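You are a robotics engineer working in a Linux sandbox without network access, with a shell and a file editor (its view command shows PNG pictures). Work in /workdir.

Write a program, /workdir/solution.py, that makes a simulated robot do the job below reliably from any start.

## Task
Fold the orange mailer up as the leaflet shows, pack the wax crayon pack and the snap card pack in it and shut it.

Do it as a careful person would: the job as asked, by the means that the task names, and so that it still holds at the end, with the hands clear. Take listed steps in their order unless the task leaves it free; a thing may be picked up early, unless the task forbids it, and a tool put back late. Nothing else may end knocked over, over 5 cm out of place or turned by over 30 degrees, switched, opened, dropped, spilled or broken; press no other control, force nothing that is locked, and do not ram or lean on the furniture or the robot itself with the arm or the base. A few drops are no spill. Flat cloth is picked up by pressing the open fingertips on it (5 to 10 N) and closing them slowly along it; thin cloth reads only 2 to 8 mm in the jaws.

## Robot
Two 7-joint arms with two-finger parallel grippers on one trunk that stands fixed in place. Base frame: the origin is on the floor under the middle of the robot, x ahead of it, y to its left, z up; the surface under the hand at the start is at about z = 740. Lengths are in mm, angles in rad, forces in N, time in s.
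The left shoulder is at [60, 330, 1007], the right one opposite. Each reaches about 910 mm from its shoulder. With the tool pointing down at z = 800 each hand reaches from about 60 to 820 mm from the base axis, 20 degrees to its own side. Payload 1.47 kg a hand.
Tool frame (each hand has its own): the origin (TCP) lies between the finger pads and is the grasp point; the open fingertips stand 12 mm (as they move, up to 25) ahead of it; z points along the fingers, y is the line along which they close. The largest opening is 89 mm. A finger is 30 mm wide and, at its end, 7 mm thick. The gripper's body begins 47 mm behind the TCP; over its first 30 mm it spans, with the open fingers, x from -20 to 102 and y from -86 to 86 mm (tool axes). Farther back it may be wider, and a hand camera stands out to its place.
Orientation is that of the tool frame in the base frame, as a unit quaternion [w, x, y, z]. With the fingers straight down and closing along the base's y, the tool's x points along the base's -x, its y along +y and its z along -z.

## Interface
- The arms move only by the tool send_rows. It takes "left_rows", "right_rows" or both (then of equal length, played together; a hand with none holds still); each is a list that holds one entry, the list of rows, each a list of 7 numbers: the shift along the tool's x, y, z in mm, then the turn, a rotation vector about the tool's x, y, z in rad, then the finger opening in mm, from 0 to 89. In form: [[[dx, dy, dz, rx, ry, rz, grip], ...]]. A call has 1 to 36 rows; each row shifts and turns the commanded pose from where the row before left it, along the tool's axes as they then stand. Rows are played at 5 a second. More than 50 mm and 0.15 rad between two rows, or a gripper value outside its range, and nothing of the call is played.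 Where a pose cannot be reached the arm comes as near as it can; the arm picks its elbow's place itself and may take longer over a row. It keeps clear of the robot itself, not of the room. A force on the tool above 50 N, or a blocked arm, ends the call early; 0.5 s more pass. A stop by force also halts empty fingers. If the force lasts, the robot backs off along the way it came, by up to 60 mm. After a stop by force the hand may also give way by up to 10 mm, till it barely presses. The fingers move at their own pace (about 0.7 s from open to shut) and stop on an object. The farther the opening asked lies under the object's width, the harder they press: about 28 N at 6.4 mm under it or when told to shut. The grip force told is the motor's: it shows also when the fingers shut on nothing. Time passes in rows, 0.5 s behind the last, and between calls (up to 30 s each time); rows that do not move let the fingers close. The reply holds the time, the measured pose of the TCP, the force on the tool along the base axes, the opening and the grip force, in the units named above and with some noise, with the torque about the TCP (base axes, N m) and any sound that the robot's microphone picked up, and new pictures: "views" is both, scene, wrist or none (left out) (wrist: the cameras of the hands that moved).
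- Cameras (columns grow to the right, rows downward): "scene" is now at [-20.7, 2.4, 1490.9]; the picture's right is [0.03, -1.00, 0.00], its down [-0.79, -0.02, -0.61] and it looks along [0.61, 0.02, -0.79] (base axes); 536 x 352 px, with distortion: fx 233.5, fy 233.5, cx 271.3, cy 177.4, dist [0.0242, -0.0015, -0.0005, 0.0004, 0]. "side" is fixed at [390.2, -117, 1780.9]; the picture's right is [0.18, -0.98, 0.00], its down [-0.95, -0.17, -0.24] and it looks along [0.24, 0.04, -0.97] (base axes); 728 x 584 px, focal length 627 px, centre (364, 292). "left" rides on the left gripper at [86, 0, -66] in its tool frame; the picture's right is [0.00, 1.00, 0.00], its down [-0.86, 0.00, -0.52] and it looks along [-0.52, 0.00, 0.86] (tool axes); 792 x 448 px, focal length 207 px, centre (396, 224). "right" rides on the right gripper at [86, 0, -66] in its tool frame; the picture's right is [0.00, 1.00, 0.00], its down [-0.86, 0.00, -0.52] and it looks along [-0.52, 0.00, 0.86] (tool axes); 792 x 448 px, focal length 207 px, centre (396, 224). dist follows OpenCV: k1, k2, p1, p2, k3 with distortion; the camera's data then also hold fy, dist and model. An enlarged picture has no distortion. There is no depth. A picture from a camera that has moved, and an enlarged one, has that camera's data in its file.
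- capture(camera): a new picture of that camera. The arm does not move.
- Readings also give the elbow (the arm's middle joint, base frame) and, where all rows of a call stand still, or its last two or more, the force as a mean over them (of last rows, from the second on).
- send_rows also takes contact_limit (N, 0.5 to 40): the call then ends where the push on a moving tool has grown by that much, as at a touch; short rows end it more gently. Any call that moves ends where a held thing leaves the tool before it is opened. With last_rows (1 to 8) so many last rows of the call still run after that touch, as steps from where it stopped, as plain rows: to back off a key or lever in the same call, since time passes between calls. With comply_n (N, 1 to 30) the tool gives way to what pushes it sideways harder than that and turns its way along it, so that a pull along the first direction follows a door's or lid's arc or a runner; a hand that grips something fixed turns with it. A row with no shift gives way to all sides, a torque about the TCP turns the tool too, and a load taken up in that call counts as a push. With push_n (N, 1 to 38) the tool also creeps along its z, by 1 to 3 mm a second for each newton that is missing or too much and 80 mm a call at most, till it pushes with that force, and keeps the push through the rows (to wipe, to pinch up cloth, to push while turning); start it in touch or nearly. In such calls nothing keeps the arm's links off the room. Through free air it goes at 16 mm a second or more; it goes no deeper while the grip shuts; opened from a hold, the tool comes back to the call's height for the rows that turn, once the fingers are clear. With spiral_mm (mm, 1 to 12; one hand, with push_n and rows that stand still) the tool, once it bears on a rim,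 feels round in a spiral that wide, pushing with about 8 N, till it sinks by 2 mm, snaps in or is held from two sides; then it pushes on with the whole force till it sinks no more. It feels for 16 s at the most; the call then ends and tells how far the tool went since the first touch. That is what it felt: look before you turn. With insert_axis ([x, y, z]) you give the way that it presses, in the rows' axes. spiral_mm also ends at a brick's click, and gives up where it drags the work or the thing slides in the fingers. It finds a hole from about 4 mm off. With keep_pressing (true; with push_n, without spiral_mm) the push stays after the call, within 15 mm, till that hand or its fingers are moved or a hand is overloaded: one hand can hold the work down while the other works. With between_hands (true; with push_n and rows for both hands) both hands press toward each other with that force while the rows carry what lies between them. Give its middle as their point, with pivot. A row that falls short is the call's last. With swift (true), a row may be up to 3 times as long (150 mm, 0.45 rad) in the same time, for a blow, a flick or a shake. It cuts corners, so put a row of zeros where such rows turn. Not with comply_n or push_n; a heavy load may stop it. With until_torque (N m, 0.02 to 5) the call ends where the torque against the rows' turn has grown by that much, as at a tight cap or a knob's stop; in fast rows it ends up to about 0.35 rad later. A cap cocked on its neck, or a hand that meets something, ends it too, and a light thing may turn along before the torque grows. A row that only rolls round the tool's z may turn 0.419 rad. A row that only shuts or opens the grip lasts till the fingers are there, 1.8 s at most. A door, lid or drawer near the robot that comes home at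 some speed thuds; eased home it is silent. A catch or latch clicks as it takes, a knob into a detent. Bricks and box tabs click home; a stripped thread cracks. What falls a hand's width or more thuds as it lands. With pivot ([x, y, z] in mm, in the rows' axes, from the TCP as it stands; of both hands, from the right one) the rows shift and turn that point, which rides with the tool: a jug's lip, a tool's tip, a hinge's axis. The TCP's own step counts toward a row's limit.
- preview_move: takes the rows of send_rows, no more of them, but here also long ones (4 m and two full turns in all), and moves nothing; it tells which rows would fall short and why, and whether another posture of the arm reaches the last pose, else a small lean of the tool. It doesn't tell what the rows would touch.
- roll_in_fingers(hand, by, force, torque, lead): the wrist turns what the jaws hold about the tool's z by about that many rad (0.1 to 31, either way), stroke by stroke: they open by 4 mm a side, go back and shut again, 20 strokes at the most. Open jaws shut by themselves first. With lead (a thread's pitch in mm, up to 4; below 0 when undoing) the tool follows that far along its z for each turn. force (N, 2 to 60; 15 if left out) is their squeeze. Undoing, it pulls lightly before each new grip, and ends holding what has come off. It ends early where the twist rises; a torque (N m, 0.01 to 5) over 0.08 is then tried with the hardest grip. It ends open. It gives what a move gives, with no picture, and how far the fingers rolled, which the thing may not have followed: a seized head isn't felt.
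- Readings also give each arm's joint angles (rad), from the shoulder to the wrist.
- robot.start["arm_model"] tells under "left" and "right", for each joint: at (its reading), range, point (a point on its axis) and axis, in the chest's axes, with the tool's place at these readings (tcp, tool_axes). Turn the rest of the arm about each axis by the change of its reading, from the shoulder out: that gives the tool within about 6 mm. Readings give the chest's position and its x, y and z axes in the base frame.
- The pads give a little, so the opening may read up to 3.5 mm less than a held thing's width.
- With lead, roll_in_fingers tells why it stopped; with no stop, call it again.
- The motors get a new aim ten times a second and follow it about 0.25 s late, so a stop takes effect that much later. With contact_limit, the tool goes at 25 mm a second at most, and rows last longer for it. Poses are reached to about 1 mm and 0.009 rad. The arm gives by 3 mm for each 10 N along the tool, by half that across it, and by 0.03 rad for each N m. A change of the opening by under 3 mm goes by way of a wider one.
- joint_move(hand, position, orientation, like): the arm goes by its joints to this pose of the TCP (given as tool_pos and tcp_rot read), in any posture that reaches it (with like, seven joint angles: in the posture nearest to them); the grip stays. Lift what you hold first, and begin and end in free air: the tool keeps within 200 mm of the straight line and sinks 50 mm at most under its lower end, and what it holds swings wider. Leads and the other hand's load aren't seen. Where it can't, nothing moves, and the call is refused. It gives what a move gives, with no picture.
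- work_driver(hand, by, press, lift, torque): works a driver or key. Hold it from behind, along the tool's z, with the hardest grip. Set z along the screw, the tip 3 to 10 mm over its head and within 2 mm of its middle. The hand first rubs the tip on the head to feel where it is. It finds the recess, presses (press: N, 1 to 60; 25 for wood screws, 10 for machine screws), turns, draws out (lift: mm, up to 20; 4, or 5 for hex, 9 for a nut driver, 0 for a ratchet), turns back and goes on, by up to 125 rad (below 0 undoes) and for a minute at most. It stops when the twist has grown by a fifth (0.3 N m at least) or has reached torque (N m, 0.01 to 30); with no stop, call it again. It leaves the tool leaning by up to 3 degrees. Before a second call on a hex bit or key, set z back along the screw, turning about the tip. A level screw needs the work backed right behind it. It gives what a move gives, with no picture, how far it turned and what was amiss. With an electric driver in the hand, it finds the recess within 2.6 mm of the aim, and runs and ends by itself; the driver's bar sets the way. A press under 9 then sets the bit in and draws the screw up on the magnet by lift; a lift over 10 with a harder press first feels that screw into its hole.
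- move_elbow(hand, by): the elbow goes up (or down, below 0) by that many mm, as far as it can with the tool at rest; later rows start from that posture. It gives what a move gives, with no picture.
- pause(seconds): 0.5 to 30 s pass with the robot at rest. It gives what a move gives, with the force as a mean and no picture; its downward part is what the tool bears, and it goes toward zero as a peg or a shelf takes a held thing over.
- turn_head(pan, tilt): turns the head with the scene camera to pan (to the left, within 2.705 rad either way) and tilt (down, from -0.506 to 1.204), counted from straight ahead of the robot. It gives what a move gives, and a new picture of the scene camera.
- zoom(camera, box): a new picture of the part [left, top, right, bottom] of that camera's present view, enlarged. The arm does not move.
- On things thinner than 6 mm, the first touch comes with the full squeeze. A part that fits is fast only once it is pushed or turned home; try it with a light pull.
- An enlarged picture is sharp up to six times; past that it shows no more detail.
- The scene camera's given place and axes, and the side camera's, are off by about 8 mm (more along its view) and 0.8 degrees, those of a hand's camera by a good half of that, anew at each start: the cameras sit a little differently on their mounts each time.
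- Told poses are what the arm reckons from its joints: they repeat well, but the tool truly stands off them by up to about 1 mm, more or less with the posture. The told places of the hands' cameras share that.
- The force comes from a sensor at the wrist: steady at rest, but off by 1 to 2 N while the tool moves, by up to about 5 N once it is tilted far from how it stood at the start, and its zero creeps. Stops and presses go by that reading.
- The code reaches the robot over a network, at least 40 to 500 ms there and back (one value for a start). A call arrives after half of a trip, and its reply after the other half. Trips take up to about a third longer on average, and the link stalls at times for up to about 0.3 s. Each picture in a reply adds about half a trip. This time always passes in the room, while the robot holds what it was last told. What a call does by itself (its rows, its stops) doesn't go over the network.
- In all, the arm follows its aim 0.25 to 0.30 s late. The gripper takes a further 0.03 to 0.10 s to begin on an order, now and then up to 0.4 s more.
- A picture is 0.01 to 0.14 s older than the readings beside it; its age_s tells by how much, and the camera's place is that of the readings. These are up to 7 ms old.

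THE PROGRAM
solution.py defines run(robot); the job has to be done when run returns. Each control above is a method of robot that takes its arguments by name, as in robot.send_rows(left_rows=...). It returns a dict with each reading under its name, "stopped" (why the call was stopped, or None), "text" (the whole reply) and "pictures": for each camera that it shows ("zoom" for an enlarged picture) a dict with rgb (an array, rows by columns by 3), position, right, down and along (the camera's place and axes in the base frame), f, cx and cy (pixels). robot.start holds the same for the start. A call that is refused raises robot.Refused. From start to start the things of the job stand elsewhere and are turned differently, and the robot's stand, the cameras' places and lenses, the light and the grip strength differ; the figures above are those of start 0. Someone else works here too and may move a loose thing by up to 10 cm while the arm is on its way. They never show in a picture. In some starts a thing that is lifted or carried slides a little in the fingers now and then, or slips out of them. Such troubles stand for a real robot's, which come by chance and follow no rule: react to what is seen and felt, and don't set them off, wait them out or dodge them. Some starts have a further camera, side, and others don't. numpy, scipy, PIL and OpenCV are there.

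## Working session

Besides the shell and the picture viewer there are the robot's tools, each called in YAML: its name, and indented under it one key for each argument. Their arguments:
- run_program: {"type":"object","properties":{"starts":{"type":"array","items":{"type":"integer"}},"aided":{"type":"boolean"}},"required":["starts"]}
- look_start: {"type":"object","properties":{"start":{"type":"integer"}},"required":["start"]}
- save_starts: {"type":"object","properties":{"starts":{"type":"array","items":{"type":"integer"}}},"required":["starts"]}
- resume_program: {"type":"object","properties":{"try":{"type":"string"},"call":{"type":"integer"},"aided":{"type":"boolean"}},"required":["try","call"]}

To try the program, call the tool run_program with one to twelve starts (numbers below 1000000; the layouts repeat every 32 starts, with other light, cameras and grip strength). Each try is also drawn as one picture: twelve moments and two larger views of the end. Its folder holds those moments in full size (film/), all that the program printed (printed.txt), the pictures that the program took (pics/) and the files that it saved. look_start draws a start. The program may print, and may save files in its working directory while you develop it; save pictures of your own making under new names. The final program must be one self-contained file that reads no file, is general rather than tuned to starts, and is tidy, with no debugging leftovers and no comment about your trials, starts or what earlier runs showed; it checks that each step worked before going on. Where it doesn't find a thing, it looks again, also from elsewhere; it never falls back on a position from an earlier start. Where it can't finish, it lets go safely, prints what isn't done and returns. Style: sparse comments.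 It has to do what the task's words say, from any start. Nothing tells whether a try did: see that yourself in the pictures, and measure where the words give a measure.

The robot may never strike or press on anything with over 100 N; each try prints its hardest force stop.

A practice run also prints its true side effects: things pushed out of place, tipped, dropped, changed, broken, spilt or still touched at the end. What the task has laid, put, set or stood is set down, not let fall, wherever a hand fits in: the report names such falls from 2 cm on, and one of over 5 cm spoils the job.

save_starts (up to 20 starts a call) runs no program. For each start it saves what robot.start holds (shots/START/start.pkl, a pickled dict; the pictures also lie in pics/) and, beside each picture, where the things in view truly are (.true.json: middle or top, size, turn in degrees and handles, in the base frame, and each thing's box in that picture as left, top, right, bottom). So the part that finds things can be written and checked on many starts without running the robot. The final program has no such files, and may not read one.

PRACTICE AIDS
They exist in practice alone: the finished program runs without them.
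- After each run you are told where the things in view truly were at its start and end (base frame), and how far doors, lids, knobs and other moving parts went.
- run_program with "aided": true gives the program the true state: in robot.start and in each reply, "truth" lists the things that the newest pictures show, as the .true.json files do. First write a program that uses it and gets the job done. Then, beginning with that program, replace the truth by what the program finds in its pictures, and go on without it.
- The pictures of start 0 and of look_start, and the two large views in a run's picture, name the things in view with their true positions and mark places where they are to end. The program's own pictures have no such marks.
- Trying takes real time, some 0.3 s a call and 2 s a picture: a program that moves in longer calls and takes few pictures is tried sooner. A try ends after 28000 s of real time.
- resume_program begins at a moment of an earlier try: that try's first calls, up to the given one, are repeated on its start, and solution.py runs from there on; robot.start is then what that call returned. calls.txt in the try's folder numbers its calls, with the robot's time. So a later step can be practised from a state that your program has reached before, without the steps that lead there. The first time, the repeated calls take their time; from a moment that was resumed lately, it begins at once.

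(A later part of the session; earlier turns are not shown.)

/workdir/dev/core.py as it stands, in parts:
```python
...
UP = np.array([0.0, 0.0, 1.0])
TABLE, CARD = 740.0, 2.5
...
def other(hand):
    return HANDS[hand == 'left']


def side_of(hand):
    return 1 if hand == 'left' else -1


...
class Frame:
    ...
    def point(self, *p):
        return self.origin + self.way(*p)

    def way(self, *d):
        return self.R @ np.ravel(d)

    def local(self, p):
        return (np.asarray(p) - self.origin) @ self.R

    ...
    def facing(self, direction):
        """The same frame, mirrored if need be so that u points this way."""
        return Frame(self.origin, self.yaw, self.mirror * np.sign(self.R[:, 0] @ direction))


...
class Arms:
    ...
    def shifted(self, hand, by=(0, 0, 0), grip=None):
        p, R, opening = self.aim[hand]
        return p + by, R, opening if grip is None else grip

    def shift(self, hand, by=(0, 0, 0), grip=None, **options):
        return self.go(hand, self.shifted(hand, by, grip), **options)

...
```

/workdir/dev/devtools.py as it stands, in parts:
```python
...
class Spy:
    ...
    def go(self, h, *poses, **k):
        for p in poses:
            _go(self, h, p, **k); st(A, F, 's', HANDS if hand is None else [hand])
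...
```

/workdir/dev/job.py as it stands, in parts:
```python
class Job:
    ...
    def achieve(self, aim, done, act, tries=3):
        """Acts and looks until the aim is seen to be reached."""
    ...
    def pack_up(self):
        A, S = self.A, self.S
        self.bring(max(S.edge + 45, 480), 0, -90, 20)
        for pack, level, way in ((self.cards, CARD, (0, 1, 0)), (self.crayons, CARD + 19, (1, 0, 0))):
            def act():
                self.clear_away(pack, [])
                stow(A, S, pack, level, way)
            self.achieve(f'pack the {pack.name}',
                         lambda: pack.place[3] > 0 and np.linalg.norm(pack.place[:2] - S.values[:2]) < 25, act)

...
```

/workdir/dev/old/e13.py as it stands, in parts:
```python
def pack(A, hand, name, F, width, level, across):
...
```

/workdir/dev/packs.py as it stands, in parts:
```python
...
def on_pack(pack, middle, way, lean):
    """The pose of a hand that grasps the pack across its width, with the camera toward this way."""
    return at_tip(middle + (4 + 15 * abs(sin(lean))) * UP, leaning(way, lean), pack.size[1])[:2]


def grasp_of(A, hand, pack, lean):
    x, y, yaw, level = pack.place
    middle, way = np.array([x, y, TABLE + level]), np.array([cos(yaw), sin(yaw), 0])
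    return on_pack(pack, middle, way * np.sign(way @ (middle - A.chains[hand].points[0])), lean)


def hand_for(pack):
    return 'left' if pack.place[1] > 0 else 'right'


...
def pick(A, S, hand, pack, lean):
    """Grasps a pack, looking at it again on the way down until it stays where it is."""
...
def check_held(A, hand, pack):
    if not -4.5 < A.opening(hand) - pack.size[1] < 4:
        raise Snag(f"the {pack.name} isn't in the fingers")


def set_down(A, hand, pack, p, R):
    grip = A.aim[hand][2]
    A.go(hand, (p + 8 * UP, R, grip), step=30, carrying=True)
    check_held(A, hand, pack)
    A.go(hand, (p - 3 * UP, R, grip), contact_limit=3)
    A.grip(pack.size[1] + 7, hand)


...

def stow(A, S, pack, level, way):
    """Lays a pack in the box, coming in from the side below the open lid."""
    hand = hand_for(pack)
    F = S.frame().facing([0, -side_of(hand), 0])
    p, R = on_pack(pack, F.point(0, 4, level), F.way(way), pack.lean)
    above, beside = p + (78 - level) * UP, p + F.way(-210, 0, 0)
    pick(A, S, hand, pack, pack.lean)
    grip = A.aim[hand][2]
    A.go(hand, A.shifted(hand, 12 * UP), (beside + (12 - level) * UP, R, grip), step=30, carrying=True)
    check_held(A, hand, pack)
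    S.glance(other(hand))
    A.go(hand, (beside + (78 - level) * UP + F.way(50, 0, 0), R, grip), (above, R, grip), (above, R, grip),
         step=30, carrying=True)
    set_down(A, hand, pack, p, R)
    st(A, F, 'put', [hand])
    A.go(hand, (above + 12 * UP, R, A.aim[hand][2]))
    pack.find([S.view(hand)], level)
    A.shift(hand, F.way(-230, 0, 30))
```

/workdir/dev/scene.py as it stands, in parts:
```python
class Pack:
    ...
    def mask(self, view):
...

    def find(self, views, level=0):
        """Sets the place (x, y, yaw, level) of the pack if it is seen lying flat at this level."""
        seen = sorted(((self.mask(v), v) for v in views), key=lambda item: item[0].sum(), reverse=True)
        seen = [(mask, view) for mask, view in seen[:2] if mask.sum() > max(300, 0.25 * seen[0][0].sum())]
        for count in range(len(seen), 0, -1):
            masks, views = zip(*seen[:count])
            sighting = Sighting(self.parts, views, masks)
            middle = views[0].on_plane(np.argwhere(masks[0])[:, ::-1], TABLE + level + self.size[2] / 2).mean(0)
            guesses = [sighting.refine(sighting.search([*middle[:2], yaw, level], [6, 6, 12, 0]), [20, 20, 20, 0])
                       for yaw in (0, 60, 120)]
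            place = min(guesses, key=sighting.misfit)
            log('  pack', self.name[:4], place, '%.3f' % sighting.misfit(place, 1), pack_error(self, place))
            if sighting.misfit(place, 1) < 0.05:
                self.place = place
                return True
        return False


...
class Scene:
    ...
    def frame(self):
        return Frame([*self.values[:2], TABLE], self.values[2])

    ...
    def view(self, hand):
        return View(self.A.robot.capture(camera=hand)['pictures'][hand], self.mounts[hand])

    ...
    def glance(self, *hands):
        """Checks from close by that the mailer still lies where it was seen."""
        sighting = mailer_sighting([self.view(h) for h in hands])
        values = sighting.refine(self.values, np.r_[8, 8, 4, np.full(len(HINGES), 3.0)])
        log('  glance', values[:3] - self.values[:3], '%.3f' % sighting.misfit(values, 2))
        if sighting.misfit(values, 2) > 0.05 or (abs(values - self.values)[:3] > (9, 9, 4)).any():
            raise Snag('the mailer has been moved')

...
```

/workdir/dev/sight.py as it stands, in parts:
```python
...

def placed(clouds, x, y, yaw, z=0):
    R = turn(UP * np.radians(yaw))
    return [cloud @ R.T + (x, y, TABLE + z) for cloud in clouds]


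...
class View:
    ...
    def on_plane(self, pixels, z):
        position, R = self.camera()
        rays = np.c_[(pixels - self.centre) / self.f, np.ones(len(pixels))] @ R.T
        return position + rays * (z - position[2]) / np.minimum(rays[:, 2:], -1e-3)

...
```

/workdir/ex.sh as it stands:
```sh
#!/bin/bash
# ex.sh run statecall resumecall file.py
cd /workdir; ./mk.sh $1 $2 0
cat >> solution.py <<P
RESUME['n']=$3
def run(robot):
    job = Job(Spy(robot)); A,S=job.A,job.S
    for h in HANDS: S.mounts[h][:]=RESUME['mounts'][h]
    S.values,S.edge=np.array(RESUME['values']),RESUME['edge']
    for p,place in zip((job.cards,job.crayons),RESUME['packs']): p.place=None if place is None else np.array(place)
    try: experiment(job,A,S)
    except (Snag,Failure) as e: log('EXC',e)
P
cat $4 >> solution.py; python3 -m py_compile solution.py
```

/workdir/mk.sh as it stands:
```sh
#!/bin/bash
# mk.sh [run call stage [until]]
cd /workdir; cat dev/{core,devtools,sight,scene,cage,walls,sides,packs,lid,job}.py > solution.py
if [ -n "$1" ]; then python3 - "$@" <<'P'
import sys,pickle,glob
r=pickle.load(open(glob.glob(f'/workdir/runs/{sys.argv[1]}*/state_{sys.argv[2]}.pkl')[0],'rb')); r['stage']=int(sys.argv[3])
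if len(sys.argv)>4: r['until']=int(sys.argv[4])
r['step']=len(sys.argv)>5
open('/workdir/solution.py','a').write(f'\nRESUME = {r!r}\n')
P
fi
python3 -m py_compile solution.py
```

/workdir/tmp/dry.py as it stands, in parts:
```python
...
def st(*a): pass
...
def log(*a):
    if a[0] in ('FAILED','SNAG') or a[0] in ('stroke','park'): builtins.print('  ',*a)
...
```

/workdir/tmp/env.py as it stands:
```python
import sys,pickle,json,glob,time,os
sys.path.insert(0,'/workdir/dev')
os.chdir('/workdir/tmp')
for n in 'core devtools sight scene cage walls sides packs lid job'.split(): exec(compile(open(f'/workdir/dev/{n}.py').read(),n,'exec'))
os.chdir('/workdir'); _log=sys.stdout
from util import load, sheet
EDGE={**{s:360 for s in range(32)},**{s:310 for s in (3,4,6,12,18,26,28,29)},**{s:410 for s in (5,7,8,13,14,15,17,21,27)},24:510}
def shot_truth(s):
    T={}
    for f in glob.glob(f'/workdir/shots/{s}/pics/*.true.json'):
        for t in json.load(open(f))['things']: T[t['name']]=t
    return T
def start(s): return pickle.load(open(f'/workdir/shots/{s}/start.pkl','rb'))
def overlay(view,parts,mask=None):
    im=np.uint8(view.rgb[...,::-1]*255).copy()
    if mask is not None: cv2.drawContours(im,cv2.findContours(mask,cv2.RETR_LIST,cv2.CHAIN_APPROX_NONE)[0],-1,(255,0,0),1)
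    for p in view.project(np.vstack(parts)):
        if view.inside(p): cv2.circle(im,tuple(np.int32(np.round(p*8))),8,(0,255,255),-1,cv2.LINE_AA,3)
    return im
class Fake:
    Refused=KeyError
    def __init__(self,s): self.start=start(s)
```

```bash
cd /workdir && python3 - <<'P'
def sub(f,a,b):
    s=open(f).read(); assert s.count(a)==1,(f,a,s.count(a)); open(f,'w').write(s.replace(a,b))
s=open('dev/packs.py').read()
s=s[:s.index('def stow(')]+'''def stow(A, S, pack, level, way):
    """Lays a pack in the box, coming in from the side below the open lid."""
    hand = hand_for(pack)
    F = S.frame().facing([0, -side_of(hand), 0])
    pick(A, S, hand, pack, pack.lean)
    grip = A.aim[hand][2]

    def over(u, z):
        return (*on_pack(pack, F.point(u, 4, z), F.way(way), pack.lean), grip)
    A.go(hand, A.shifted(hand, 12 * UP), over(-210, 12), step=30, carrying=True)
    check_held(A, hand, pack)
    S.glance(other(hand))
    try:
        A.go(hand, over(-160, 78), over(0, 78), over(0, 78), step=30, carrying=True)
        set_down(A, hand, pack, *over(0, level)[:2])
    except Snag:
        check_held(A, hand, pack)
        A.go(hand, A.shifted(hand, (over(0, 85)[0] - A.aim[hand][0]) * UP), over(-210, 85), step=30, carrying=True)
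        set_down(A, hand, pack, *over(-210, 0)[:2])
        raise
    st(A, F, 'put', [hand])
    A.go(hand, (*over(0, 90)[:2], A.aim[hand][2]))
    A.shift(hand, F.way(-230, 0, 30))


def is_packed(S, pack):
    """Whether all views that show the pack show it low inside the box."""
    spots = [view.on_plane(np.argwhere(pack.mask(view))[:, ::-1], TABLE + 30) for view in S.views]
    middles = [S.frame().local(seen.mean(0))[:2] for seen in spots if len(seen) > 200]
    log('  packed?', pack.name, *middles)
    return bool(middles) and (np.abs(middles) < (75, 48)).all()
'''
open('dev/packs.py','w').write(s)
sub('dev/job.py','''            self.achieve(f'pack the {pack.name}',
                         lambda: pack.place[3] > 0 and np.linalg.norm(pack.place[:2] - S.values[:2]) < 25, act)''','''            self.achieve(f'pack the {pack.name}', lambda: is_packed(S, pack), act, 4)''')
s=open('dev/scene.py').read()
s=s.replace('''    def find(self, views, level=0):
        """Sets the place (x, y, yaw, level) of the pack if it is seen lying flat at this level."""''','''    def find(self, views):
        """Sets the place (x, y, yaw) of the pack if it is seen lying flat on the table."""''')
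s=s.replace("TABLE + level + self.size[2] / 2","TABLE + self.size[2] / 2").replace("[*middle[:2], yaw, level], [6, 6, 12, 0]), [20, 20, 20, 0])","[*middle[:2], yaw], [6, 6, 12]), [20, 20, 20])")
open('dev/scene.py','w').write(s)
sub('dev/sight.py',"def placed(clouds, x, y, yaw, z=0):","def placed(clouds, x, y, yaw):")
sub('dev/sight.py',"(x, y, TABLE + z)","(x, y, TABLE)")
sub('dev/packs.py',"    x, y, yaw, level = pack.place\n    middle, way = np.array([x, y, TABLE + level])","    x, y, yaw = pack.place\n    middle, way = np.array([x, y, TABLE])")
sub('dev/devtools.py',"p.place=None if place is None else np.array(place)","p.place=None if place is None else np.array(place[:3])")
P
sed -i 's/else np.array(place)$/else np.array(place[:3])/' ex.sh; cat tmp/dry.py tmp/dryall.sh
```

```text
exec(open('/workdir/tmp/env.py').read())
import inspect
class Dry:
    Refused=KeyError
    def __init__(self,s):
        self.start=S=start(s); self.ch={h:Chain(S,h) for h in HANDS}; self.n=0; self.t=0; self.bad={}
        self.q={h:np.array(S[h+'_joint angles']) for h in HANDS}; self.g={h:88.8 for h in HANDS}
        self.p={h:self.ch[h].forward(self.q[h])[:2] for h in HANDS}; self.hold={h:0 for h in HANDS}
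        self.start={**S,**self.reply()}; self.swings=[]
    def reply(self):
        r={'stopped':None,'text':'','t':self.t}; self.n+=1
        for h in HANDS:
            p,R=self.p[h]; x,y,z,w=Rotation.from_matrix(R).as_quat(); tip=p+R[:,2]*tip_reach(self.g[h]); p=p.copy(); f=0
            if self.g[h] in (0,89) and tip[2]<742.5 and tip[0]>self.edge_: f=(742.5-tip[2])/GIVE; p[2]+=742.5-tip[2]
            g=self.g[h]; g=2.9 if g==0 else g+8 if g in (48,44) else g
            r.update({h+'_tool_pos':p,h+'_tcp_rot':[w,x,y,z],h+'_opening':g,h+'_contact_force':[0,0,f*1.5],h+'_joint angles':self.q[h]})
        return r
    edge_=0
    def where(self):
        return next(('%s:%d'%(f.function,f.lineno) for f in inspect.stack(0) if f.filename in ('cage','walls','sides','packs','lid','scene')),'')
    def flag(self,h,q,e):
        c=self.ch[h]; m=np.minimum(q-c.low,c.high-q); k=int(m.argmin())
        if (e>3e-3 or m[k]<0.06 or abs(q[5])<0.12) and 'survey' not in self.where():
            key=(self.where(),h[0],'q%d'%(k+1) if m[k]<0.06 else 'sing' if e<3e-3 else 'reach'); self.bad[key]=max(self.bad.get(key,0),e*300)
    def send_rows(self,left_rows=None,right_rows=None,**k):
        for h,rows in (('left',left_rows),('right',right_rows)):
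            for row in rows[0] if rows else []:
                assert np.linalg.norm(row[:3])<=50 and np.linalg.norm(row[3:6])<=.15 and 0<=row[6]<=89,row
                p,R=self.p[h]; self.p[h]=p+R@row[:3],R@turn(row[3:6]); self.g[h]=row[6]
                self.q[h],e=self.ch[h].solve(*self.p[h],self.q[h],self.q[h]); self.flag(h,self.q[h],e)
        self.t+=len((left_rows or right_rows)[0])/5+1
        return self.reply()
    def joint_move(self,hand,position,orientation,like):
        w,x,y,z=orientation; a=self.q[hand]; self.p[hand]=np.array(position),Rotation.from_quat([x,y,z,w]).as_matrix()
        self.q[hand],e=self.ch[hand].solve(*self.p[hand],np.array(like),np.array(like)); self.flag(hand,self.q[hand],e); self.t+=2+abs(a-self.q[hand]).max()
        tips=np.array([(lambda f:f[0]+24*f[1][:,2])(self.ch[hand].forward(a+(self.q[hand]-a)*k)) for k in np.linspace(0,1,15)])
        line=np.linspace(tips[0],tips[-1],15); dip=min(tips[0,2],tips[-1,2])-tips[:,2].min(); off=np.linalg.norm(tips-line,axis=1).max()
        if (dip>25 or off>120) and 'flap' not in self.where(): self.bad[(self.where(),hand[0],'dip%.0f off%.0f'%(dip,off))]=0
        return self.reply()
    def pause(self,seconds): self.t+=seconds; return self.reply()
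def st(*a): pass
def mark(*a): pass
def stepwise(*a): pass
def log(*a):
    if a[0] in ('FAILED','SNAG') or a[0] in ('stroke','park'): builtins.print('  ',*a)
Scene.view=lambda s,h:None; Scene.glance=lambda s,*h:None; Scene.is_bare=lambda s,p,k:True
def match(S,views):
    v=S.values.copy(); v[list(S.expected)]=list(S.expected.values()); return v
Scene.match=match; Pack.find=lambda p,v,level=0:True
Scene.find_blank=lambda S,v:np.r_[T['orange mailer']['centre'][:2],T['orange mailer']['yaw'],np.zeros(16)]
_sd=set_down
def set_down(A,hand,pack,p,R):
    _sd(A,hand,pack,p,R); pack.place=np.r_[p[:2],np.degrees(np.arctan2(R[1,0],R[0,0])),0 if abs(p[1])>100 else 3]
RESUME=None; Y0=eval(os.environ.get('Y0','None'))
for s in map(int,sys.argv[1:]):
    T=shot_truth(s); table_edge=lambda v:EDGE[s]; r=Dry(s); r.edge_=EDGE[s]
    _J=Job.__init__ if '_J' not in globals() else _J
    def init(job,robot):
        _J(job,robot)
        for p in (job.cards,job.crayons): p.place=np.r_[T[p.name]['centre'][:2],T[p.name]['yaw'],0.]
    Job.__init__=init; Spy=lambda r:r; print=lambda *a:None
    run(r); builtins.print(s,'edge',EDGE[s],'t=%.0f calls %d'%(r.t,r.n),'; '.join('%s %s %s'%k+(' %.0f'%v if v>1 else '') for k,v in r.bad.items()))
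cd /workdir; (python3 tmp/dry.py $(seq 0 15) > tmp/d1.txt 2>&1 &  python3 tmp/dry.py $(seq 16 31) > tmp/d2.txt 2>&1; wait); cat tmp/d1.txt tmp/d2.txt | sed -E 's/watch:[0-9]+ . dip0 off[0-9]+;? ?//g; s/ edge [0-9]+ t=[0-9]+ calls [0-9]+//' | awk '/stroke/{n++;next} /park/&&/^  /{p++;next} /SNAG/{next} {printf "%s s%d p%d | ", $0,n,p;n=0;p=0}' | cut -c1-3000
```

```bash
cd /workdir && python3 - <<'P'
s=open('tmp/dry.py').read()
s=s.replace(",0 if abs(p[1])>100 else 3]","]").replace("T[p.name]['yaw'],0.]","T[p.name]['yaw']]")
s=s.replace("RESUME=None;","is_packed=lambda S,p:np.linalg.norm(p.place[:2]-S.values[:2])<25\nRESUME=None;")
open('tmp/dry.py','w').write(s)
P
python3 tmp/dry.py 24; time bash tmp/dryall.sh; ./mk.sh
```

```text
   park snap card pack [ 845. -157.   58.] [ 645. -410.  740.] 45
   park snap card pack [ 629.6 -410.     0. ] [ 645. -410.  740.] 0
   stroke 22 [(149.5, -74.5), (-149.5, 74.5)] 0 25
   stroke 16 [(149.5, -74.5), (-85, 245.5)] 0 25
24 edge 510 t=717 calls 340 watch:92 l dip0 off274; watch:92 r dip0 off274; park:109 r sing; tuck_wings:58 l sing; tuck_wings:58 r sing
0  s1 p1 | 1  s1 p2 | 2 watch:92 r dip25 off35 s1 p2 | 3 fold_back:98 l q4 s2 p1 | 4  s1 p1 | 5  s1 p2 | 6  s2 p1 | 7  s1 p0 | 8  s1 p1 | 9  s1 p1 | 10  s1 p1 | 11  s1 p1 | 12 fold_back:98 r q4 s1 p2 | 13  s1 p1 | 14  s1 p1 | 15  s1 p2 | 16  s1 p1 | 17  s1 p1 | 18  s1 p2 | 19 watch:92 r dip51 off69 s1 p1 | 20  s1 p2 | 21  s1 p1 | 22  s1 p1 | 23  s1 p2 | 24 park:109 r sing; tuck_wings:58 l sing; tuck_wings:58 r sing s2 p2 | 25  s1 p1 | 26 fold_back:98 l q4 s1 p1 | 27  s1 p1 | 28  s1 p2 | 29  s2 p1 | 30  s1 p2 | 31  s1 p1 | 
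real	1m18.288s
user	2m33.951s
sys	0m0.169s
```

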